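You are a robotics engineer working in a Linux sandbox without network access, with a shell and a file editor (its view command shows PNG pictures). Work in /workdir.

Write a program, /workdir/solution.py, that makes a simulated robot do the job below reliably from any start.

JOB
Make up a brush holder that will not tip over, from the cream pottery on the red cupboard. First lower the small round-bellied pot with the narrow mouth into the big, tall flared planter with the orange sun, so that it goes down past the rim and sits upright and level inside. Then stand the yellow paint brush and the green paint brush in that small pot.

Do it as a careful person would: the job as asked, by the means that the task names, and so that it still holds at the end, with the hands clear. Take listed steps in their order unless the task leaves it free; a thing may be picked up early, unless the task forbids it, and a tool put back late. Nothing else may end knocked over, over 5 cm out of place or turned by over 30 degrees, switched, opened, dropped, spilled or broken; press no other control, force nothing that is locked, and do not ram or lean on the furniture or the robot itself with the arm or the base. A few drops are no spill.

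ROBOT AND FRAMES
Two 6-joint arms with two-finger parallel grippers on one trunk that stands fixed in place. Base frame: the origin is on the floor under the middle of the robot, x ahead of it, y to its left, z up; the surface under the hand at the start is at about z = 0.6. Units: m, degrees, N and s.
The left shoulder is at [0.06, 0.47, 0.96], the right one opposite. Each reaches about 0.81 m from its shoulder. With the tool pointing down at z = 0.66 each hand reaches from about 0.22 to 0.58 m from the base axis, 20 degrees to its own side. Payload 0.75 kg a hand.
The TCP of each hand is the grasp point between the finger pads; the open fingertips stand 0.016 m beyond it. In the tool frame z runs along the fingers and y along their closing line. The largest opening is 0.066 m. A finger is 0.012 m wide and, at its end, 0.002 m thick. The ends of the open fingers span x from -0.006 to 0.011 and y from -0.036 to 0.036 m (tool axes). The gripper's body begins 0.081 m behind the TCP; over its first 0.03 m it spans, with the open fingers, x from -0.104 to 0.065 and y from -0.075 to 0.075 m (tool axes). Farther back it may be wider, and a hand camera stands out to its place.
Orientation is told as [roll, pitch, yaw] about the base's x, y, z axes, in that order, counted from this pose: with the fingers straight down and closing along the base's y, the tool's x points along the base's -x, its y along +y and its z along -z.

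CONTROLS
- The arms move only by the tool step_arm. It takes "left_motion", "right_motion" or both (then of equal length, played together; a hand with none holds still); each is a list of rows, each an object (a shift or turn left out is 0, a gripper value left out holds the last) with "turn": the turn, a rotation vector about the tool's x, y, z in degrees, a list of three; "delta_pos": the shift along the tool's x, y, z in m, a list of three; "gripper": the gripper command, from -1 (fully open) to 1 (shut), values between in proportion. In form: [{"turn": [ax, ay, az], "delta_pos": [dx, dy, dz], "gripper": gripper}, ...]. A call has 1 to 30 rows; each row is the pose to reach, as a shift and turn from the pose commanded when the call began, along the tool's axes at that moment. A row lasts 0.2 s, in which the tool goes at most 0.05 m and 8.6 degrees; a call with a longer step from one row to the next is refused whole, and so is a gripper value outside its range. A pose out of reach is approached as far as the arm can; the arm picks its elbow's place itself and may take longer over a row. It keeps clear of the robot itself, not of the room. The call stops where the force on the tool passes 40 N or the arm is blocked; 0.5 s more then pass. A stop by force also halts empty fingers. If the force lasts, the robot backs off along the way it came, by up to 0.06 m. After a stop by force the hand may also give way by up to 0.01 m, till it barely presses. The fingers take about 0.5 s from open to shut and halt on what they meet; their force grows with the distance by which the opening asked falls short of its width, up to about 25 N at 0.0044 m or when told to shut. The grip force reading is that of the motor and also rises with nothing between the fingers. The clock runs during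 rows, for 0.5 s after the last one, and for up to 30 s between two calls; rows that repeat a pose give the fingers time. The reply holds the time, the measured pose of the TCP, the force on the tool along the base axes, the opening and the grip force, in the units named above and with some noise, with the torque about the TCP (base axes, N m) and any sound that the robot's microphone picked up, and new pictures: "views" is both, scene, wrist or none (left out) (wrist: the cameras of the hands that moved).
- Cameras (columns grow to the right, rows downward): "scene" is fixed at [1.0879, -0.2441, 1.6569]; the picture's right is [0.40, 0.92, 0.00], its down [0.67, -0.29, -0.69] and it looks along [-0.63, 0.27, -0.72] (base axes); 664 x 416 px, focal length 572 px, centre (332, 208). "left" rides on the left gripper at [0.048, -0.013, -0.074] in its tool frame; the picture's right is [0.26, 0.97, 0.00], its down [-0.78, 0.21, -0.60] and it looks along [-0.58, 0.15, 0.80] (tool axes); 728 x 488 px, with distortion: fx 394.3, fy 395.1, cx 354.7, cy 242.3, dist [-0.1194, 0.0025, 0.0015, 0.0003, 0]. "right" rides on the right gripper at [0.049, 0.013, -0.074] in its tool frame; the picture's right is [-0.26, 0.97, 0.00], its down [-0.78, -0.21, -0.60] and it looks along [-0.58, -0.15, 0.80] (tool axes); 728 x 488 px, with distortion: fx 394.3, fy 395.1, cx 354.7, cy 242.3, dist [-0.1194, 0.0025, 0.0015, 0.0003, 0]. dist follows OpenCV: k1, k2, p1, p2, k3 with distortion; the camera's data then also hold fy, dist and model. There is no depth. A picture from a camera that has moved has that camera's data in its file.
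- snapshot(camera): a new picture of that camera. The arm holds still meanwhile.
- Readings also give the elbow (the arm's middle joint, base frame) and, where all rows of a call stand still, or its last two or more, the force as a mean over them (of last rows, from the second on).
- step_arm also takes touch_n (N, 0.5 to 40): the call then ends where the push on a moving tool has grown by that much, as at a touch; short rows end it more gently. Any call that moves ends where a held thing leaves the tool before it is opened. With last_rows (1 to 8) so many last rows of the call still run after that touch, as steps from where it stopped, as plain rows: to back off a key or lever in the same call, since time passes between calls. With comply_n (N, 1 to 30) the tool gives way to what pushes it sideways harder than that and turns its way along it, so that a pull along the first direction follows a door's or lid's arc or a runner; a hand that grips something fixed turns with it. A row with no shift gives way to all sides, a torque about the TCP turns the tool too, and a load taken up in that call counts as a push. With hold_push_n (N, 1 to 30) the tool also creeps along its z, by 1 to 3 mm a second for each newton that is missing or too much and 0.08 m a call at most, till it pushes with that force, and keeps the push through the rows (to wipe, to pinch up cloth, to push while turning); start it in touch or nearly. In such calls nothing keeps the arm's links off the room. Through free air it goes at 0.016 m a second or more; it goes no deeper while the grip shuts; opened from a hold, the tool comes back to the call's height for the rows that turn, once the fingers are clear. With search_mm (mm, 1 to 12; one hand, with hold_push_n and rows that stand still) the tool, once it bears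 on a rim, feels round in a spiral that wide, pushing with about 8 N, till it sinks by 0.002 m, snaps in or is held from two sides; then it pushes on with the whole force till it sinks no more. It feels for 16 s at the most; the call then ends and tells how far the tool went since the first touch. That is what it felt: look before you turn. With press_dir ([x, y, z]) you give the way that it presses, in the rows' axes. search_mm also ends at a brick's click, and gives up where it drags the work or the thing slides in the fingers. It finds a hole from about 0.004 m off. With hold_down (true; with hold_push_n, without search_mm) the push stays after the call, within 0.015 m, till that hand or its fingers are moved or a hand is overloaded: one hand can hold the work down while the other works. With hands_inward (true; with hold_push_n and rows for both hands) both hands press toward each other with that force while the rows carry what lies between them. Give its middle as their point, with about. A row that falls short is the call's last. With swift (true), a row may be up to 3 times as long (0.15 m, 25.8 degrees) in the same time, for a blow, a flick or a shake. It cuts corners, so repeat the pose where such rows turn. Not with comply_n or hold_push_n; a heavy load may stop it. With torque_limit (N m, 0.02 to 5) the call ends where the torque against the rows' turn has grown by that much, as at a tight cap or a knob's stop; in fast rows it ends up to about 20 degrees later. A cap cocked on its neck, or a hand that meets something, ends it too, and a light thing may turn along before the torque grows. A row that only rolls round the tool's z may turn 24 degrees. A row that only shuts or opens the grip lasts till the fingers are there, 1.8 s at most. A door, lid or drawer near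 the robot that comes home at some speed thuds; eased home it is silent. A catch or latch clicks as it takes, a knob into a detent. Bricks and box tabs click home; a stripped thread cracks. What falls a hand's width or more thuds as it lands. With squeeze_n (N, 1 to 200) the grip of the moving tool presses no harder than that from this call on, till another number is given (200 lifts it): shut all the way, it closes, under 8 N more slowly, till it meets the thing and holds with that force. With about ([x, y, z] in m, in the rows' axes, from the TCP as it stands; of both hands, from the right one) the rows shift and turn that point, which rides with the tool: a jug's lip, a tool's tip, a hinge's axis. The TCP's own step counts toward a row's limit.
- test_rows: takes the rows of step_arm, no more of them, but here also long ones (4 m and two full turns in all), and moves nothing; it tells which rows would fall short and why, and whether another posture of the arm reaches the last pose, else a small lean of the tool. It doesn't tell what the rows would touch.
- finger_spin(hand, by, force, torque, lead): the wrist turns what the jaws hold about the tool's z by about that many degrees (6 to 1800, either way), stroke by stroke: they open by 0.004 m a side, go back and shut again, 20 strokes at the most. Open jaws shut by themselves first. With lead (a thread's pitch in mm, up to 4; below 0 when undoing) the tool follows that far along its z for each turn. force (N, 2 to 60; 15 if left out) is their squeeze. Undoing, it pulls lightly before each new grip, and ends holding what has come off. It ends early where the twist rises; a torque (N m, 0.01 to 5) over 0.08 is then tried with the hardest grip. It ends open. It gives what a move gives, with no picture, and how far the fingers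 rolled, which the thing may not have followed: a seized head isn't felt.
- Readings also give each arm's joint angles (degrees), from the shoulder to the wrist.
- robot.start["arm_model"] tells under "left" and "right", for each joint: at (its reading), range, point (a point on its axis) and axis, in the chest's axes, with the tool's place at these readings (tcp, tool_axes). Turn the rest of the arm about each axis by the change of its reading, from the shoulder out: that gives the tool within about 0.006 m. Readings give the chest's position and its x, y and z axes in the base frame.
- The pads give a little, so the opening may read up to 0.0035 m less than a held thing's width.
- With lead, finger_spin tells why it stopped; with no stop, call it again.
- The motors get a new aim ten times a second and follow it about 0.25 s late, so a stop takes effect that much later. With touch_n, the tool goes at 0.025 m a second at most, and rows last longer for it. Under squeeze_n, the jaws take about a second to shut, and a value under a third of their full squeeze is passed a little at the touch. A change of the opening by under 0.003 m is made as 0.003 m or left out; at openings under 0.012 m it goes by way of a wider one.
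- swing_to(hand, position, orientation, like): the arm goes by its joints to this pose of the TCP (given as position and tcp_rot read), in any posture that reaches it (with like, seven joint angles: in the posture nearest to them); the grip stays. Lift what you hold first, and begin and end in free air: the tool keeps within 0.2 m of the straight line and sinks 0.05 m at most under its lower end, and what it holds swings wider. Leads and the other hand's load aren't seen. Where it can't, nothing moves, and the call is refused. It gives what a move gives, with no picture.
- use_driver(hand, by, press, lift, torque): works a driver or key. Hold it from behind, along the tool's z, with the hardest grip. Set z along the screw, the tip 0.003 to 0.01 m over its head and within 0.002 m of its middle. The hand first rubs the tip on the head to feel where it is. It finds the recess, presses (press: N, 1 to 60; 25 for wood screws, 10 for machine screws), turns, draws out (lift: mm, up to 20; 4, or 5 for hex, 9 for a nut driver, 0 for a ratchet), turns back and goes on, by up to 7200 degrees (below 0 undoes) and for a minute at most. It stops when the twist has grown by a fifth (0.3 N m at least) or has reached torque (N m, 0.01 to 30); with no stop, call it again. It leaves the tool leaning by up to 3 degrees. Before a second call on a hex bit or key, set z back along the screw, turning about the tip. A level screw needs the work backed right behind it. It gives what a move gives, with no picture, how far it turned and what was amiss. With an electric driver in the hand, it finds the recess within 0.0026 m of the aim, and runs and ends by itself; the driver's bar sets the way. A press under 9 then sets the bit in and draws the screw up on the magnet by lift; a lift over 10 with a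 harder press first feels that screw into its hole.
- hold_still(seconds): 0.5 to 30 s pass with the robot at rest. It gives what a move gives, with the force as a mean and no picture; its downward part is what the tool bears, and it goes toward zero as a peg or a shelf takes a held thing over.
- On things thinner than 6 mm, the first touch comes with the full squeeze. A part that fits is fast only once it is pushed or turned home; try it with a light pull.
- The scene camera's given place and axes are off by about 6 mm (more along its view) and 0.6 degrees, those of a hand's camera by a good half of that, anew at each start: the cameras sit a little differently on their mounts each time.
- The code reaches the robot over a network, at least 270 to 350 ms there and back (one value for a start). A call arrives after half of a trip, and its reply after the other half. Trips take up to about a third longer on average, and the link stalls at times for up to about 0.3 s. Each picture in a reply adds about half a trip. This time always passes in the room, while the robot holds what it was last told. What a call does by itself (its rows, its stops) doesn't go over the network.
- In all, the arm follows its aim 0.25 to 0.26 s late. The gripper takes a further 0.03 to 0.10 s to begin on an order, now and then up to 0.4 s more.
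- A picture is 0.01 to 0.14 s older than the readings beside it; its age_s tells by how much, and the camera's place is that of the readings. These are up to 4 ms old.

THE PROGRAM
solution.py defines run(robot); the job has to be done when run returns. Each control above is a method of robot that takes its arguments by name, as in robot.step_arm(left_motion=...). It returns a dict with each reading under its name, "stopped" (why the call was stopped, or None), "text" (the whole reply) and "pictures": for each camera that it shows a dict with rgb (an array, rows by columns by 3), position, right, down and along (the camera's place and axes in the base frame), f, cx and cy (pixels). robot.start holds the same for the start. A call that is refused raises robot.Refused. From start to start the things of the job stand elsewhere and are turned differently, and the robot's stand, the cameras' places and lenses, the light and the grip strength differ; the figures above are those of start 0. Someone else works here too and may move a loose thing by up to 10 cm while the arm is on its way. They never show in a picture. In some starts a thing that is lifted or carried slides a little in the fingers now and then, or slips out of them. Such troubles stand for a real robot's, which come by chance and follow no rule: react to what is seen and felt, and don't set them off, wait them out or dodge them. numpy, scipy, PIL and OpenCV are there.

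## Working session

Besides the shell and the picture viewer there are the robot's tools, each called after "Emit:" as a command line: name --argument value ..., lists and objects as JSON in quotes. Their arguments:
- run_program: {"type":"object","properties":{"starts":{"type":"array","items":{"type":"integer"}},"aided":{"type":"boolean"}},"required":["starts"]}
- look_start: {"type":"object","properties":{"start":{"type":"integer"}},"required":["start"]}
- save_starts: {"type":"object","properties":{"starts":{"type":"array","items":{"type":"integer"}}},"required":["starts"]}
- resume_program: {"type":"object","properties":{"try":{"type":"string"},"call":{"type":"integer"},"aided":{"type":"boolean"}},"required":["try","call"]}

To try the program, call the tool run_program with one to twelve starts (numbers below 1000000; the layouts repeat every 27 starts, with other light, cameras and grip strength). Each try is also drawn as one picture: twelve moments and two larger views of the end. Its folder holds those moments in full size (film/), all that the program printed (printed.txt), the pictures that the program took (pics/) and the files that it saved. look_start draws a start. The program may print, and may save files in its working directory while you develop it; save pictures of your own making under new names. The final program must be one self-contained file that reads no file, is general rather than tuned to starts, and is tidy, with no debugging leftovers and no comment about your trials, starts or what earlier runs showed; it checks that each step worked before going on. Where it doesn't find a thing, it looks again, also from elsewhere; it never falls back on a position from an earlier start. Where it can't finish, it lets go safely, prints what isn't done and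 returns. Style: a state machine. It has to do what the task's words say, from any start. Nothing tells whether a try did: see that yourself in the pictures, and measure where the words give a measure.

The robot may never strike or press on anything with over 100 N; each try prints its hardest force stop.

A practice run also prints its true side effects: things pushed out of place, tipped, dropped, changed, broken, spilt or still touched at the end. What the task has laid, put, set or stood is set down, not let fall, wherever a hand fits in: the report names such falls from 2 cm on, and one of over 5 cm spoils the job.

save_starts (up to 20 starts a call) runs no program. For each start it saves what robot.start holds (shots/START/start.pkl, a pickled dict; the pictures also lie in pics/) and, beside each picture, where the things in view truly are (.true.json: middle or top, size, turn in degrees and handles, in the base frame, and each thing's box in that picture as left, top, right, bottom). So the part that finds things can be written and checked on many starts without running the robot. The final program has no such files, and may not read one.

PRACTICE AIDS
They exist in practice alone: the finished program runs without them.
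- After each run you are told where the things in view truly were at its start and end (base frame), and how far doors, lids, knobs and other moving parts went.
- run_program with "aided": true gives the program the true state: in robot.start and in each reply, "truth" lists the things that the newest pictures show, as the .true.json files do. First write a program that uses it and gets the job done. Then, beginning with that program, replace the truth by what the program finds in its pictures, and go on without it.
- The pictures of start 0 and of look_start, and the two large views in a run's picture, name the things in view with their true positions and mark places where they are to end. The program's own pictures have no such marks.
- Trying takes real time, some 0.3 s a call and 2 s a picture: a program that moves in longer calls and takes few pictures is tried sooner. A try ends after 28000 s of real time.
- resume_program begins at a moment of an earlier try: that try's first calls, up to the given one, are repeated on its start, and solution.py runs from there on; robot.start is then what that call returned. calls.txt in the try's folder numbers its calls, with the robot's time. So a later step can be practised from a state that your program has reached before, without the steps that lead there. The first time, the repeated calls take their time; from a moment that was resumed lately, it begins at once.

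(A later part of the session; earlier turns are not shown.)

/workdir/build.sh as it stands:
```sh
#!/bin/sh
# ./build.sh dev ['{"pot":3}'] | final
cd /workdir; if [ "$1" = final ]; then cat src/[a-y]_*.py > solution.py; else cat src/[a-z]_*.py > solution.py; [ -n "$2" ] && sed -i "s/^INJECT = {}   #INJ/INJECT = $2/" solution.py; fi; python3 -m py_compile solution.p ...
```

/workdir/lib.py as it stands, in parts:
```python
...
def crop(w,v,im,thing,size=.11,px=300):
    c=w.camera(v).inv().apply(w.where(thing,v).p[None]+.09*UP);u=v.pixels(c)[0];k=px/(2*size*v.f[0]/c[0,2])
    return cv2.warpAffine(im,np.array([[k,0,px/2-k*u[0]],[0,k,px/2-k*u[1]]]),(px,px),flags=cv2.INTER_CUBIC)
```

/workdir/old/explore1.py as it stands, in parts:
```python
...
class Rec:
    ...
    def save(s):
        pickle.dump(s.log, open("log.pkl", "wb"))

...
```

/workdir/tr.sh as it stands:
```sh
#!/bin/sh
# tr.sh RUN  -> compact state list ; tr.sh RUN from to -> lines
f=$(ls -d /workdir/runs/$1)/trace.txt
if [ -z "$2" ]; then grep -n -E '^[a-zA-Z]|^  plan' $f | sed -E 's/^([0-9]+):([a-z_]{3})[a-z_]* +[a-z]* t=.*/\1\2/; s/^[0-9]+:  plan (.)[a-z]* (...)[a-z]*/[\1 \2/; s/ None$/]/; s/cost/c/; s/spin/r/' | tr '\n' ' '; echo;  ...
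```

View /workdir/runs/046_start621/film.png

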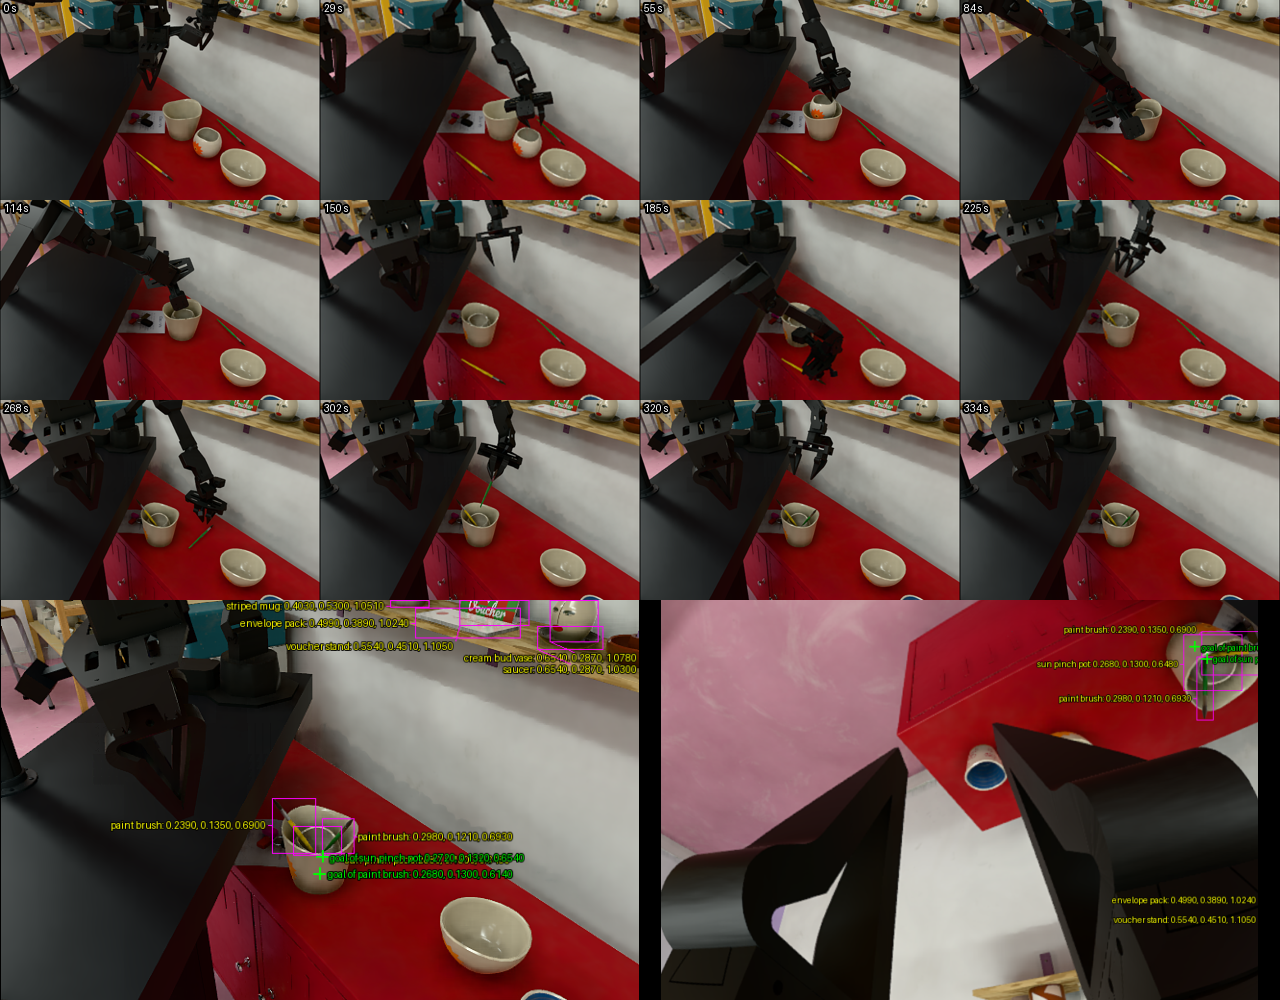

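```bash
cd /workdir; ls runs/046_start621 runs/046_start621/film; ls runs/046_start621/pics | grep png | tr '\n' ' '; cut -c1-150 runs/046_start621/calls.txt | head -135
```

```text
runs/046_start621:
calls.txt
film
film.png
pics
printed.txt
solution.py

runs/046_start621/film:
00_0s.png
01_29s.png
02_55s.png
03_84s.png
04_114s.png
05_150s.png
06_185s.png
07_225s.png
08_268s.png
09_302s.png
10_320s.png
11_334s.png
000_left.png 000_right.png 000_scene.png 007_scene.png 010_left.png 010_scene.png 014_left.png 014_scene.png 016_left.png 020_left.png 020_scene.png 023_left.png 023_scene.png 026_left.png 026_scene.png 029_left.png 036_left.png 036_scene.png 038_left.png 038_scene.png 042_right.png 042_scene.png 045_right.png 045_scene.png 048_right.png 052_right.png 052_scene.png 056_right.png 056_scene.png 059_right.png 059_scene.png 061_right.png 061_scene.png 065_right.png 065_scene.png 068_right.png 068_scene.png 072_left.png 072_scene.png 074_left.png 074_scene.png 078_right.png 078_scene.png 080_right.png 080_scene.png 084_right.png 088_right.png 088_scene.png 092_right.png 092_scene.png 095_right.png 095_scene.png 097_right.png 097_scene.png 103_left.png 103_scene.png 105_left.png 105_scene.png 107_left.png 107_scene.png 111_left.png 114_left.png 114_scene.png 116_left.png 116_scene.png 119_left.png 122_left.png 122_scene.png 124_left.png 124_scene.png 127_left.png 130_left.png 130_scene.png 133_left.png 133_scene.png 136_left.png 136_scene.png 138_left.png 138_scene.png 142_left.png 142_scene.png 144_left.png 144_scene.png 146_scene.png 1 5.5 s swing_to
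2 6.6 s swing_to
3 8.8 s step_arm
4 12.0 s step_arm
5 12.4 s snapshot
6 20.5 s step_arm
7 21.6 s step_arm
8 29.3 s step_arm
9 30.4 s step_arm
10 31.4 s step_arm
11 34.4 s step_arm
12 35.4 s step_arm
13 38.2 s step_arm
14 40.5 s step_arm
15 41.5 s step_arm
16 48.4 s step_arm
17 49.4 s step_arm
18 52.5 s step_arm
19 53.8 s step_arm
20 54.8 s step_arm
21 57.8 s step_arm
22 59.2 s step_arm
23 60.2 s step_arm
24 62.3 s step_arm
25 64.1 s step_arm
26 65.7 s step_arm
27 70.2 s step_arm
28 71.2 s step_arm
29 74.3 s step_arm
30 75.3 s step_arm
31 78.5 s step_arm
32 82.5 s step_arm
33 83.6 s step_arm
34 91.2 s step_arm
35 92.2 s step_arm
36 94.7 s step_arm
37 96.4 s step_arm
38 97.4 s step_arm
39 99.9 s step_arm
40 102.0 s step_arm
41 103.0 s step_arm
42 111.1 s step_arm
43 113.3 s step_arm
44 114.4 s step_arm
45 116.9 s step_arm
46 118.8 s step_arm
47 119.8 s step_arm
48 122.2 s step_arm
49 123.2 s step_arm
50 131.5 s step_arm
51 133.5 s step_arm
52 134.5 s step_arm
53 136.7 s step_arm
54 139.0 s step_arm
55 140.1 s step_arm
56 144.6 s step_arm
57 149.6 s step_arm
58 150.6 s step_arm
59 153.9 s step_arm
60 154.9 s step_arm
61 160.7 s step_arm
62 164.4 s step_arm
63 165.4 s step_arm
64 173.1 s step_arm
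65 174.1 s step_arm
66 176.8 s step_arm
67 178.2 s step_arm
68 180.4 s step_arm
69 181.4 s step_arm
70 184.7 s step_arm
71 187.0 s step_arm
72 188.0 s step_arm
73 196.4 s step_arm
74 202.0 s step_arm
75 203.1 s step_arm
76 204.8 s step_arm
77 206.9 s step_arm
78 207.9 s step_arm
79 211.3 s step_arm
80 212.4 s step_arm
81 214.8 s step_arm
82 217.0 s step_arm
83 221.4 s step_arm
84 224.7 s step_arm
85 225.8 s step_arm
86 228.7 s step_arm
87 229.7 s step_arm
88 237.1 s step_arm
89 238.1 s step_arm
90 240.1 s step_arm
91 242.0 s step_arm
92 243.6 s step_arm
93 244.7 s step_arm
94 247.0 s step_arm
95 249.0 s step_arm
96 250.1 s step_arm
97 256.3 s step_arm
98 257.3 s step_arm
99 259.7 s step_arm
100 261.5 s step_arm
101 262.6 s step_arm
102 264.2 s step_arm
103 266.4 s step_arm
104 267.5 s step_arm
105 274.8 s step_arm
106 275.9 s step_arm
107 278.7 s step_arm
108 280.3 s step_arm
109 281.4 s step_arm
110 283.7 s step_arm
111 285.8 s step_arm
112 286.8 s step_arm
113 296.2 s step_arm
114 300.9 s step_arm
115 301.9 s step_arm
116 303.9 s step_arm
117 305.8 s step_arm
118 306.8 s step_arm
119 310.4 s step_arm
120 311.5 s step_arm
121 313.5 s step_arm
122 315.5 s step_arm
123 318.6 s step_arm
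124 319.6 s step_arm
125 324.0 s step_arm
126 325.0 s step_arm
127 333.2 s step_arm
128 333.5 s snapshot
```

```bash
cd /workdir && python3 - <<'EOF'
from PIL import Image,ImageDraw
d='runs/046_start621/pics/'
ns=['052','056','059','061','065','068']
im=Image.new('RGB',(6*330,620))
im=Image.new('RGB',(3*600,2*380+2*0))
for k,cam in enumerate(('scene','right')):
    im=Image.new('RGB',(3*600,2*400))
    for i,n in enumerate(ns):
        a=Image.open(d+f'{n}_{cam}.png').convert('RGB')
        if cam=='scene':a=a.crop((190,90,520,310))
        a=a.point(lambda v:int(255*(v/255)**.7)).resize((600,400),Image.LANCZOS);ImageDraw.Draw(a).text((4,4),n,fill='yellow');im.paste(a,(i%3*600,i//3*400))
    im.save(f't{k}.png')
EOF
```

```text
(no output)
```

View /workdir/t0.png

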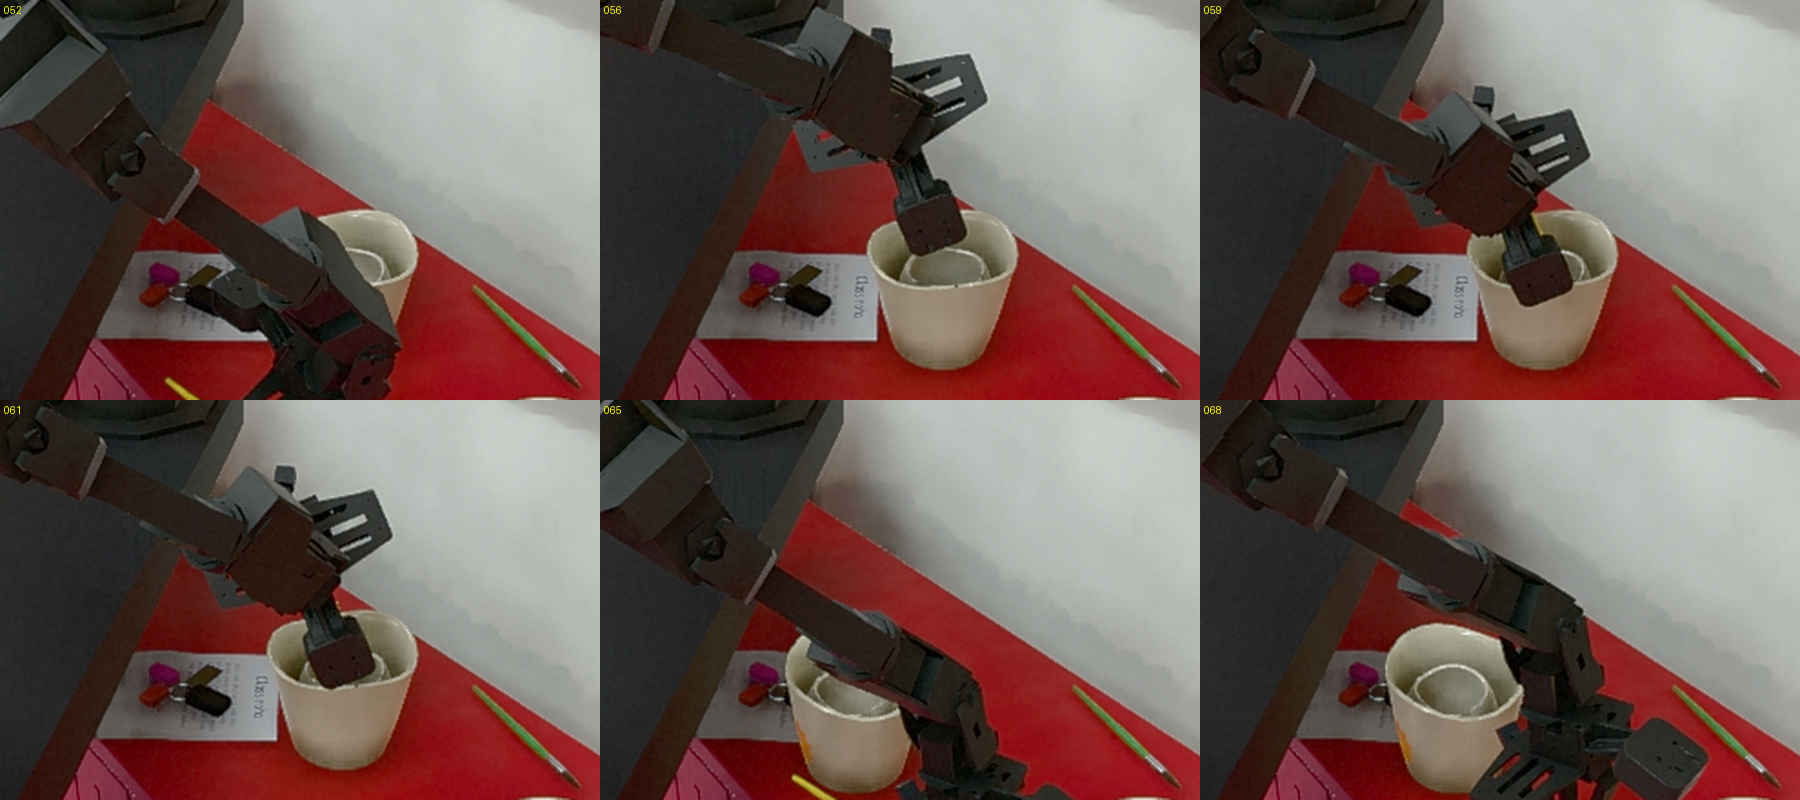

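View /workdir/t1.png

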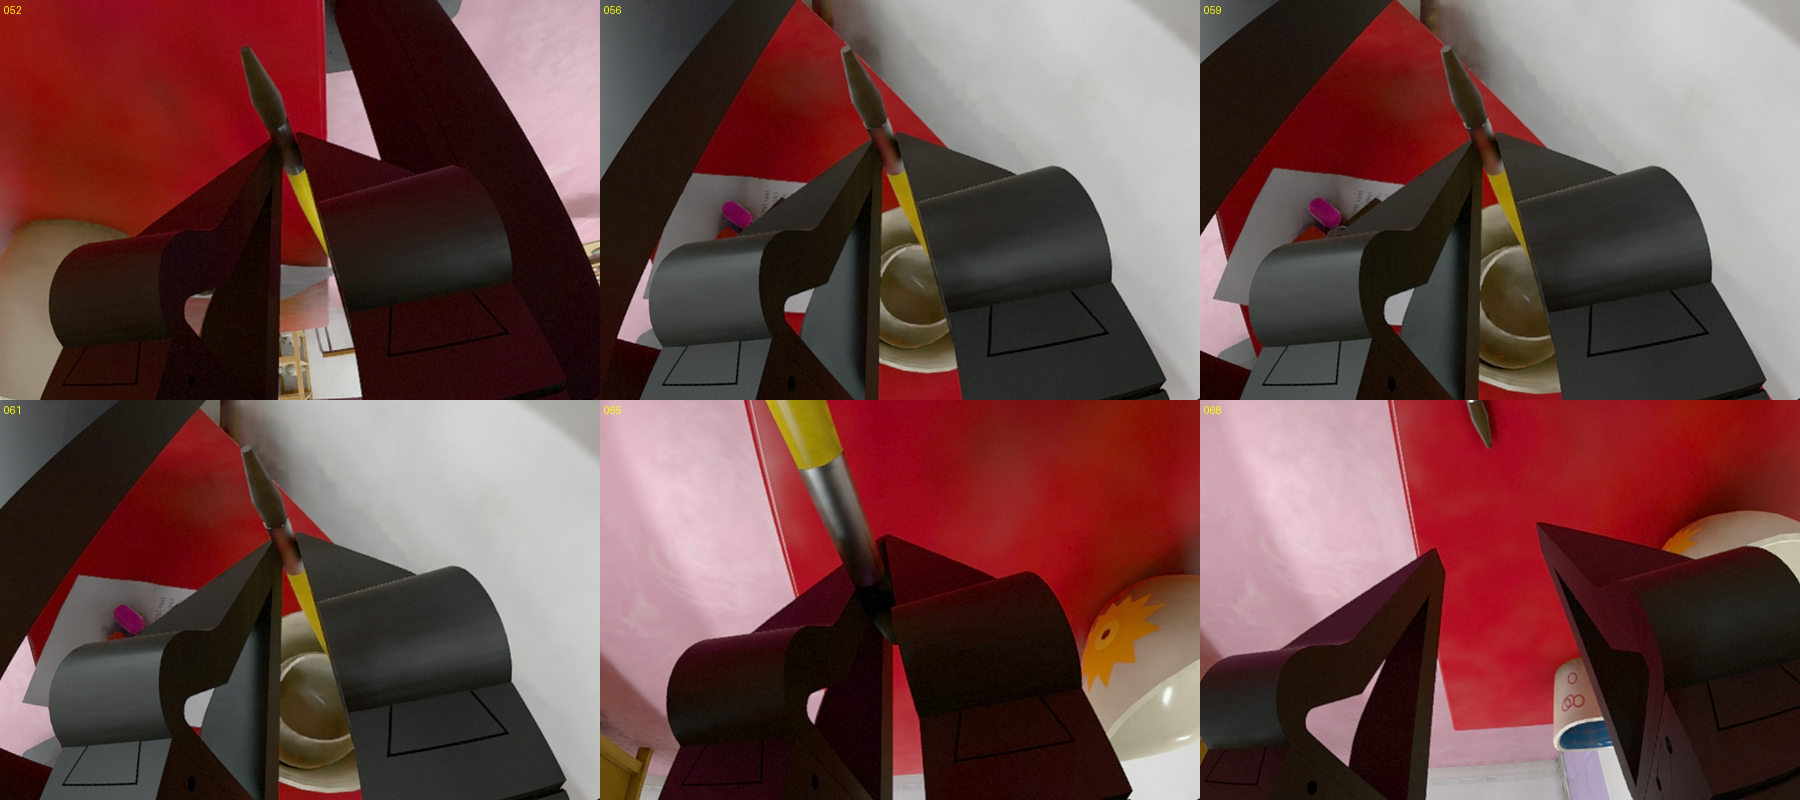

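```bash
cd /workdir && ./build.sh dev; grep -n "random" src/d_world.py; sed -n 1,60p src/z_dev.py | cut -c1-220
```

```text
2579 solution.py
27:        self.random = np.random.default_rng(0)
247:        """A first guess by random search, for pictures that may lie many pixels off the estimate."""
253:            X = x + self.random.standard_normal((700, len(modes))) @ modes


# ================= dev only
import pickle as _pk, time as _tm, traceback as _tb
np.set_printoptions(suppress=True, linewidth=200, precision=1)
_LOG, _N, _STATES = [], [0], []
_TR = open("trace.txt", "w")
def _t(*a):
    print(*a, file=_TR, flush=True)
class _Rec:
    def __init__(s, r): s.r = r; s.Refused = r.Refused; s.start = r.start; _LOG.append(("start", {}, r.start))
    def __getattr__(s, n):
        def f(**k):
            o = getattr(s.r, n)(**k); _LOG.append((n, k, o)); return o
        return f
def _overlay(world, view, rgb):
    im = (255 * (rgb[:, :, ::-1] / 255.) ** .75).astype('u1').copy()
    things = [t for t in world.things.values() if t.known]
    if view.camera != 'scene': things.append(world.fingers[view.camera])
    for thing, f, u, ok, scale, J in world.gather(view, things, world.x):
        for p, o in zip(u, ok):
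            if o: cv2.circle(im, (int(round(p[0] * 8)), int(round(p[1] * 8))), 8 if len(u) > 2 else 20, (255, 255, 0) if thing.name in ('pot', 'yellow') else (255, 0, 255) if thing.name == 'green' else (0, 255, 0), -1 if
    return im
def _pose(w, t):
    if not t.known: return t.name[:3] + "?"
    P = w.where(t); c = P.p if is_pottery(t) else P.p + .09 * P.axis
    s = t.name[:3] + ("*" if t.hand else "@" if t.inside else "") + str(np.round(1e3 * c).astype(int).tolist()).replace(" ", "")
    tilt = np.degrees(np.arccos(np.clip(P.axis[2], -1, 1)))
    return s + ("t%.0f" % tilt if is_pottery(t) and 30 > tilt > .5 else "t%.0fy%.0f" % (tilt, np.degrees(bearing(P.axis))) if tilt >= 30 else "" if is_pottery(t) else "t%.0fy%.0f" % (tilt, np.degrees(np.arctan2(P.axis[1]
_vi = View.__init__
def _vinit(s, camera, picture, readings): _vi(s, camera, picture, readings); s.rgb = picture["rgb"]
View.__init__ = _vinit
_ob = observe
def observe(world, view, *a, **k):
    _STATES.append(dict(call=len(_LOG) - 1, camera=view.camera, x=world.x.copy(), P=world.P.astype("f8"), readings={h: (r.q, r.pose.p, r.pose.R, r.width, r.angles) for h, r in world.readings.items()}, mounts={h: (m.p, m.
        things={n: (t.pose.p, t.pose.R, t.hand, t.inside and t.inside.name) for n, t in world.things.items() if t.known}))
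    _ob(world, view, *a, **k); m = view.matched; n = _N[0]; _N[0] += 1
    im = _overlay(world, view, view.rgb); cv2.putText(im, f"{n} c{len(_LOG) - 1}", (5, 25), 0, .7, (0, 255, 255), 2)
    cv2.imwrite(f"v{n:03d}.jpg", im)
    _t(f"  v{n} {view.camera[0]}", *[_pose(world, t) for t in world.things.values() if t.name not in ("bowl", "cup")], *[f"{k[:3]}{a}/{b}" for k, (a, b) in m.items() if k not in ("bowl", "cup")])
    return m
_lb = locate_brush
def locate_brush(world, views, brush, vessel):
    r = _lb(world, views, brush, vessel)
    _t("   locate", _pose(world, brush), brush.inside and brush.inside.name, r, np.array([100 * brush_scores(world, v, brush, world.where(brush)[None])[0] for v in views]).astype(int) if brush.known else "")
    return r
def _truth():
    o = next((o for _, _, o in _LOG[::-1] if o.get("pictures")), {})
    tr = o.get("truth") or []
    tr = tr.get("things", []) if isinstance(tr, dict) else tr
    out = []
    for t in tr:
        n = {"sun pinch pot": "pot", "sun planter": "pla", "paint brush": "br"}.get(t.get("name"))
        if n and "centre" in t: out.append(n + str(np.round(1e3 * np.array(t["centre"])).astype(int).tolist()).replace(" ", "") + "t%.0fy%.0f" % (t.get("tilt", 0), t.get("yaw", 0)))
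    if out: _t("     TRUE", *sorted(set(out)))
_ti = Job.take_in
def _take_in(s, pictures):
    r = _ti(s, pictures); _truth(); return r
Job.take_in = _take_in
INJECT = {}   #INJ
```

Emit:
run_program --starts '[621,612,614]' --aided true

```text
start 621: the program ran to its end; ended at 271 s after 101 calls; force stops 0; side effects: none; picture: runs/047_start621/film.png
truly, at the start (base frame, m): sun pinch pot middle [0.449, 0.085, 0.641], turned -53.0 degrees; sun planter top [0.351, 0.182, 0.607], turned -136.0 degrees; paint brush middle [0.277, -0.013, 0.604], turned -36.0 degrees; paint brush middle [0.54, 0.215, 0.604], turned -57.0 degrees; envelope pack middle [0.499, 0.389, 1.024], turned -45.0 degrees; saucer middle [0.654, 0.287, 1.03], turned -53.0 degrees; voucher stand middle [0.554, 0.451, 1.105], turned -45.0 degrees; striped mug middle [0.403, 0.53, 1.051], turned -45.0 degrees; cream bud vase middle [0.654, 0.287, 1.078], turned -53.0 degrees; sun planter middle [0.351, 0.182, 0.657], turned -136.0 degrees; candle holder middle [0.736, 0.205, 1.039], turned -45.0 degrees; key bunch middle [0.183, 0.234, 0.61], turned -25.0 degrees; rota sheet middle [0.174, 0.227, 0.601], its own corners [[0.06, 0.292, 0.601], [0.08, 0.134, 0.6], [0.289, 0.161, 0.605], [0.267, 0.32, 0.6]], 100% lying open; sun bowl middle [0.555, -0.019, 0.636], turned -65.0 degrees
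truly, at the end (base frame, m): sun pinch pot middle [0.354, 0.181, 0.648], turned 8.0 degrees; sun planter top [0.351, 0.182, 0.607], turned -136.0 degrees; paint brush middle [0.325, 0.173, 0.693], turned -144.0 degrees; sun cup top [0.354, 0.181, 0.614], turned 8.0 degrees; paint brush middle [0.384, 0.183, 0.691], turned 14.0 degrees; striped mug middle [0.403, 0.53, 1.051], turned -45.0 degrees; envelope pack middle [0.499, 0.389, 1.024], turned -45.0 degrees; voucher stand middle [0.554, 0.451, 1.105], turned -45.0 degrees; saucer middle [0.654, 0.287, 1.03], turned -53.0 degrees; cream bud vase middle [0.654, 0.287, 1.078], turned -53.0 degrees; sun planter middle [0.351, 0.182, 0.656], turned -136.0 degrees; key bunch middle [0.183, 0.234, 0.61], turned -25.0 degrees; rota sheet middle [0.174, 0.227, 0.601], its own corners [[0.06, 0.292, 0.601], [0.08, 0.134, 0.6], [0.289, 0.161, 0.605], [0.267, 0.32, 0.6]], 100% lying open
truly, parts that move: red cupboard right door turns from 0 (shut) to 110 (open) degrees: 0 at the start, 0 to 0 on the way, 0 at the end
Done: the pot sits in the planter and both brushes stand in it

start 612: the program ran to its end; ended at 291 s after 113 calls; force stops 0; side effects: none; picture: runs/047_start612/film.png
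truly, at the start (base frame, m): sun pinch pot middle [0.454, 0.158, 0.641], turned -43.0 degrees; sun planter top [0.33, 0.241, 0.607], turned -53.0 degrees; paint brush middle [0.398, -0.037, 0.604], turned -58.0 degrees; paint brush middle [0.528, 0.23, 0.604], turned -37.0 degrees; envelope pack middle [0.464, 0.424, 1.024], turned -45.0 degrees; voucher stand middle [0.519, 0.487, 1.105], turned -45.0 degrees; saucer middle [0.618, 0.322, 1.03], turned -53.0 degrees; striped mug middle [0.368, 0.565, 1.051], turned -45.0 degrees; cream bud vase middle [0.618, 0.322, 1.078], turned -53.0 degrees; sun planter middle [0.33, 0.241, 0.657], turned -53.0 degrees; candle holder middle [0.7, 0.24, 1.039], turned -45.0 degrees; candle middle [0.7, 0.24, 1.135], turned -45.0 degrees; sun bowl middle [0.52, 0.017, 0.636], turned -65.0 degrees; glazed vase middle [0.255, 0.679, 1.086], turned 88.0 degrees; key bunch middle [0.148, 0.269, 0.61], turned -25.0 degrees; rota sheet middle [0.139, 0.262, 0.601], its own corners [[0.024, 0.328, 0.601], [0.045, 0.169, 0.6], [0.253, 0.197, 0.605], [0.232, 0.355, 0.6]], 100% lying open
truly, at the end (base frame, m): sun pinch pot middle [0.332, 0.239, 0.648], turned 4.0 degrees; sun planter top [0.33, 0.241, 0.607], turned -53.0 degrees; paint brush middle [0.362, 0.239, 0.69], turned 3.0 degrees; sun cup top [0.332, 0.239, 0.614], turned 4.0 degrees; paint brush middle [0.361, 0.227, 0.693], turned 0.0 degrees; envelope pack middle [0.464, 0.424, 1.024], turned -45.0 degrees; striped mug middle [0.368, 0.565, 1.051], turned -45.0 degrees; voucher stand middle [0.519, 0.487, 1.105], turned -45.0 degrees; glazed vase middle [0.255, 0.679, 1.086], turned 88.0 degrees; cream bud vase middle [0.618, 0.322, 1.078], turned -53.0 degrees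; saucer middle [0.618, 0.322, 1.03], turned -53.0 degrees
truly, parts that move: red cupboard right door turns from 0 (shut) to 110 (open) degrees: 0 at the start, 0 to 0 on the way, 0 at the end
Setback: the green brush is not between the fingers
Done: the pot sits in the planter and both brushes stand in it

start 614: the program ran to its end; ended at 298 s after 124 calls; force stops 0; side effects: none; picture: runs/047_start614/film.png
truly, at the start (base frame, m): sun pinch pot middle [0.401, -0.208, 0.641], turned 88.0 degrees; sun planter top [0.523, 0.015, 0.607], turned -53.0 degrees; paint brush middle [0.237, -0.134, 0.604], turned -81.0 degrees; sun cup top [0.401, -0.208, 0.607], turned 88.0 degrees; paint brush middle [0.56, -0.316, 0.604], turned 78.0 degrees; key bunch middle [0.345, 0.086, 0.61], turned -70.0 degrees; rota sheet middle [0.333, 0.087, 0.601], its own corners [[0.299, 0.215, 0.601], [0.202, 0.088, 0.6], [0.368, -0.04, 0.605], [0.465, 0.087, 0.6]], 100% lying open; candle holder middle [0.715, -0.325, 1.039], turned -90.0 degrees; sun planter middle [0.523, 0.015, 0.657], turned -53.0 degrees; card holder middle [0.711, -0.444, 1.072], turned -90.0 degrees; sun bowl middle [0.429, -0.356, 0.636], turned -110.0 degrees; saucer middle [0.715, -0.21, 1.03], turned -98.0 degrees; doodled cup middle [0.37, -0.51, 0.635], turned -98.0 degrees; cream bud vase middle [0.715, -0.21, 1.078], turned -98.0 degrees; envelope pack middle [0.678, -0.028, 1.024], turned -90.0 degrees
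truly, at the end (base frame, m): sun pinch pot middle [0.516, 0.031, 0.648], turned 150.0 degrees; sun planter top [0.512, 0.031, 0.607], turned -50.0 degrees; paint brush middle [0.489, 0.043, 0.689], turned 157.0 degrees; sun cup top [0.516, 0.031, 0.614], turned 150.0 degrees; paint brush middle [0.541, 0.014, 0.694], turned -57.0 degrees
Done: the pot sits in the planter and both brushes stand in it
```

```bash
cd /workdir; cat > probe.py <<'EOF'
import pickle
def run(robot):
    s = robot.start
    o = robot.step_arm(right_motion=[{"delta_pos": [0, 0, 0]}], views="both")
    pickle.dump((s, o), open("probe.pkl", "wb"))
    for k in ("right_position", "right_tcp_rot", "right_joint angles", "right_grip_width", "right_grip_force", "right_contact_force"):
        print(k, s.get(k))
    t = o.get("truth") or []
    for x in (t.get("things", []) if isinstance(t, dict) else t):
        if x["name"] in ("paint brush", "sun planter", "sun pinch pot"):
            print({k: v for k, v in x.items() if k != "box"})
EOF
cp probe.py solution.py; ./tr.sh 047_start621 | fold -w 220
```

```text
1sur 10dec 11loo 16dec [l pot g0 r0 c2.9] 18app 23dec [l pot g0 r330 c2.9] 25app 30gra 34lif 39car 45low 54rel 57ins 66dec 67loo 73dec [r yel s141 p25 r0 c0.7] 75app 80gra 85lif 90car 96low 105rel 107ins 119dec [l gre s1
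05 p-15f r0 c4.3 [280.   77.9 604. ] 121app 126gra 131lif 136car 141low 146rel 151dec [r gre s141 p25 r0 c0.8] 153app 159gra 164lif 169car 174low 184rel 186ins 200dec 201fin 
```

Emit:
resume_program --try "046_start621" --call 49 --aided true

```text
start 621: the program ran to its end; ended at 125 s after 1 calls; force stops 0; side effects: class brush is still touched; picture: runs/048_start621/film.png
truly, at the start (base frame, m): sun pinch pot middle [0.449, 0.085, 0.641], turned -53.0 degrees; sun planter top [0.351, 0.182, 0.607], turned -136.0 degrees; paint brush middle [0.277, -0.013, 0.604], turned -36.0 degrees; paint brush middle [0.54, 0.215, 0.604], turned -57.0 degrees; envelope pack middle [0.499, 0.389, 1.024], turned -45.0 degrees; saucer middle [0.654, 0.287, 1.03], turned -53.0 degrees; voucher stand middle [0.554, 0.451, 1.105], turned -45.0 degrees; striped mug middle [0.403, 0.53, 1.051], turned -45.0 degrees; cream bud vase middle [0.654, 0.287, 1.078], turned -53.0 degrees; sun planter middle [0.351, 0.182, 0.657], turned -136.0 degrees; candle holder middle [0.736, 0.205, 1.039], turned -45.0 degrees; key bunch middle [0.183, 0.234, 0.61], turned -25.0 degrees; rota sheet middle [0.174, 0.227, 0.601], its own corners [[0.06, 0.292, 0.601], [0.08, 0.134, 0.6], [0.289, 0.161, 0.605], [0.267, 0.32, 0.6]], 100% lying open; sun bowl middle [0.555, -0.019, 0.636], turned -65.0 degrees
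truly, at the end (base frame, m): sun pinch pot middle [0.353, 0.182, 0.648], turned -22.0 degrees; sun planter top [0.351, 0.182, 0.607], turned -136.0 degrees; paint brush middle [0.319, 0.175, 0.808], turned -154.0 degrees; sun cup top [0.353, 0.182, 0.614], turned -22.0 degrees; paint brush middle [0.54, 0.215, 0.604], turned -57.0 degrees; sun planter middle [0.351, 0.182, 0.656], turned -136.0 degrees; striped mug middle [0.403, 0.53, 1.051], turned -45.0 degrees; envelope pack middle [0.499, 0.389, 1.024], turned -45.0 degrees; key bunch middle [0.183, 0.234, 0.61], turned -25.0 degrees; rota sheet middle [0.174, 0.227, 0.601], its own corners [[0.06, 0.292, 0.601], [0.08, 0.134, 0.6], [0.289, 0.161, 0.605], [0.267, 0.32, 0.6]], 100% lying open; voucher stand middle [0.554, 0.451, 1.105], turned -45.0 degrees; sun bowl middle [0.555, -0.019, 0.636], turned -65.0 degrees; cream bud vase middle [0.654, 0.287, 1.078], turned -53.0 degrees; saucer middle [0.654, 0.287, 1.03], turned -53.0 degrees
truly, parts that move: red cupboard right door turns from 0 (shut) to 110 (open) degrees: 0 at the start, 0 to 0 on the way, 0 at the end
right_position [0.3077, 0.1514, 0.8593]
right_tcp_rot [53.4, 60.3, -26.6]
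right_joint angles [58.2, 51.1, 0.0, 76.6, 111.1, 39.1, 25.9]
right_grip_width 0.0069
right_grip_force 21.5
right_contact_force [8.7, 15.7, -10.5]
{'name': 'sun pinch pot', 'centre': [0.353, 0.182, 0.648], 'size': [0.096, 0.091, 0.082], 'yaw': -22.0, 'tilt': 0, 'foot_top_z': [0.607, 0.689]}
{'name': 'sun planter', 'top': [0.351, 0.182, 0.607], 'size': [0.069, 0.069], 'yaw': -136.0}
{'name': 'paint brush', 'centre': [0.319, 0.175, 0.808], 'size': [0.18, 0.008, 0.008], 'yaw': -154.0, 'tilt': 94, 'foot_top_z': [0.724, 0.892]}
{'name': 'paint brush', 'centre': [0.54, 0.215, 0.604], 'size': [0.18, 0.008, 0.008], 'yaw': -57.0, 'tilt': 0, 'foot_top_z': [0.6, 0.608]}
{'name': 'sun planter', 'centre': [0.351, 0.182, 0.656], 'size': [0.144, 0.137, 0.113], 'yaw': -136.0, 'tilt': 0, 'foot_top_z': [0.6, 0.713]}
```

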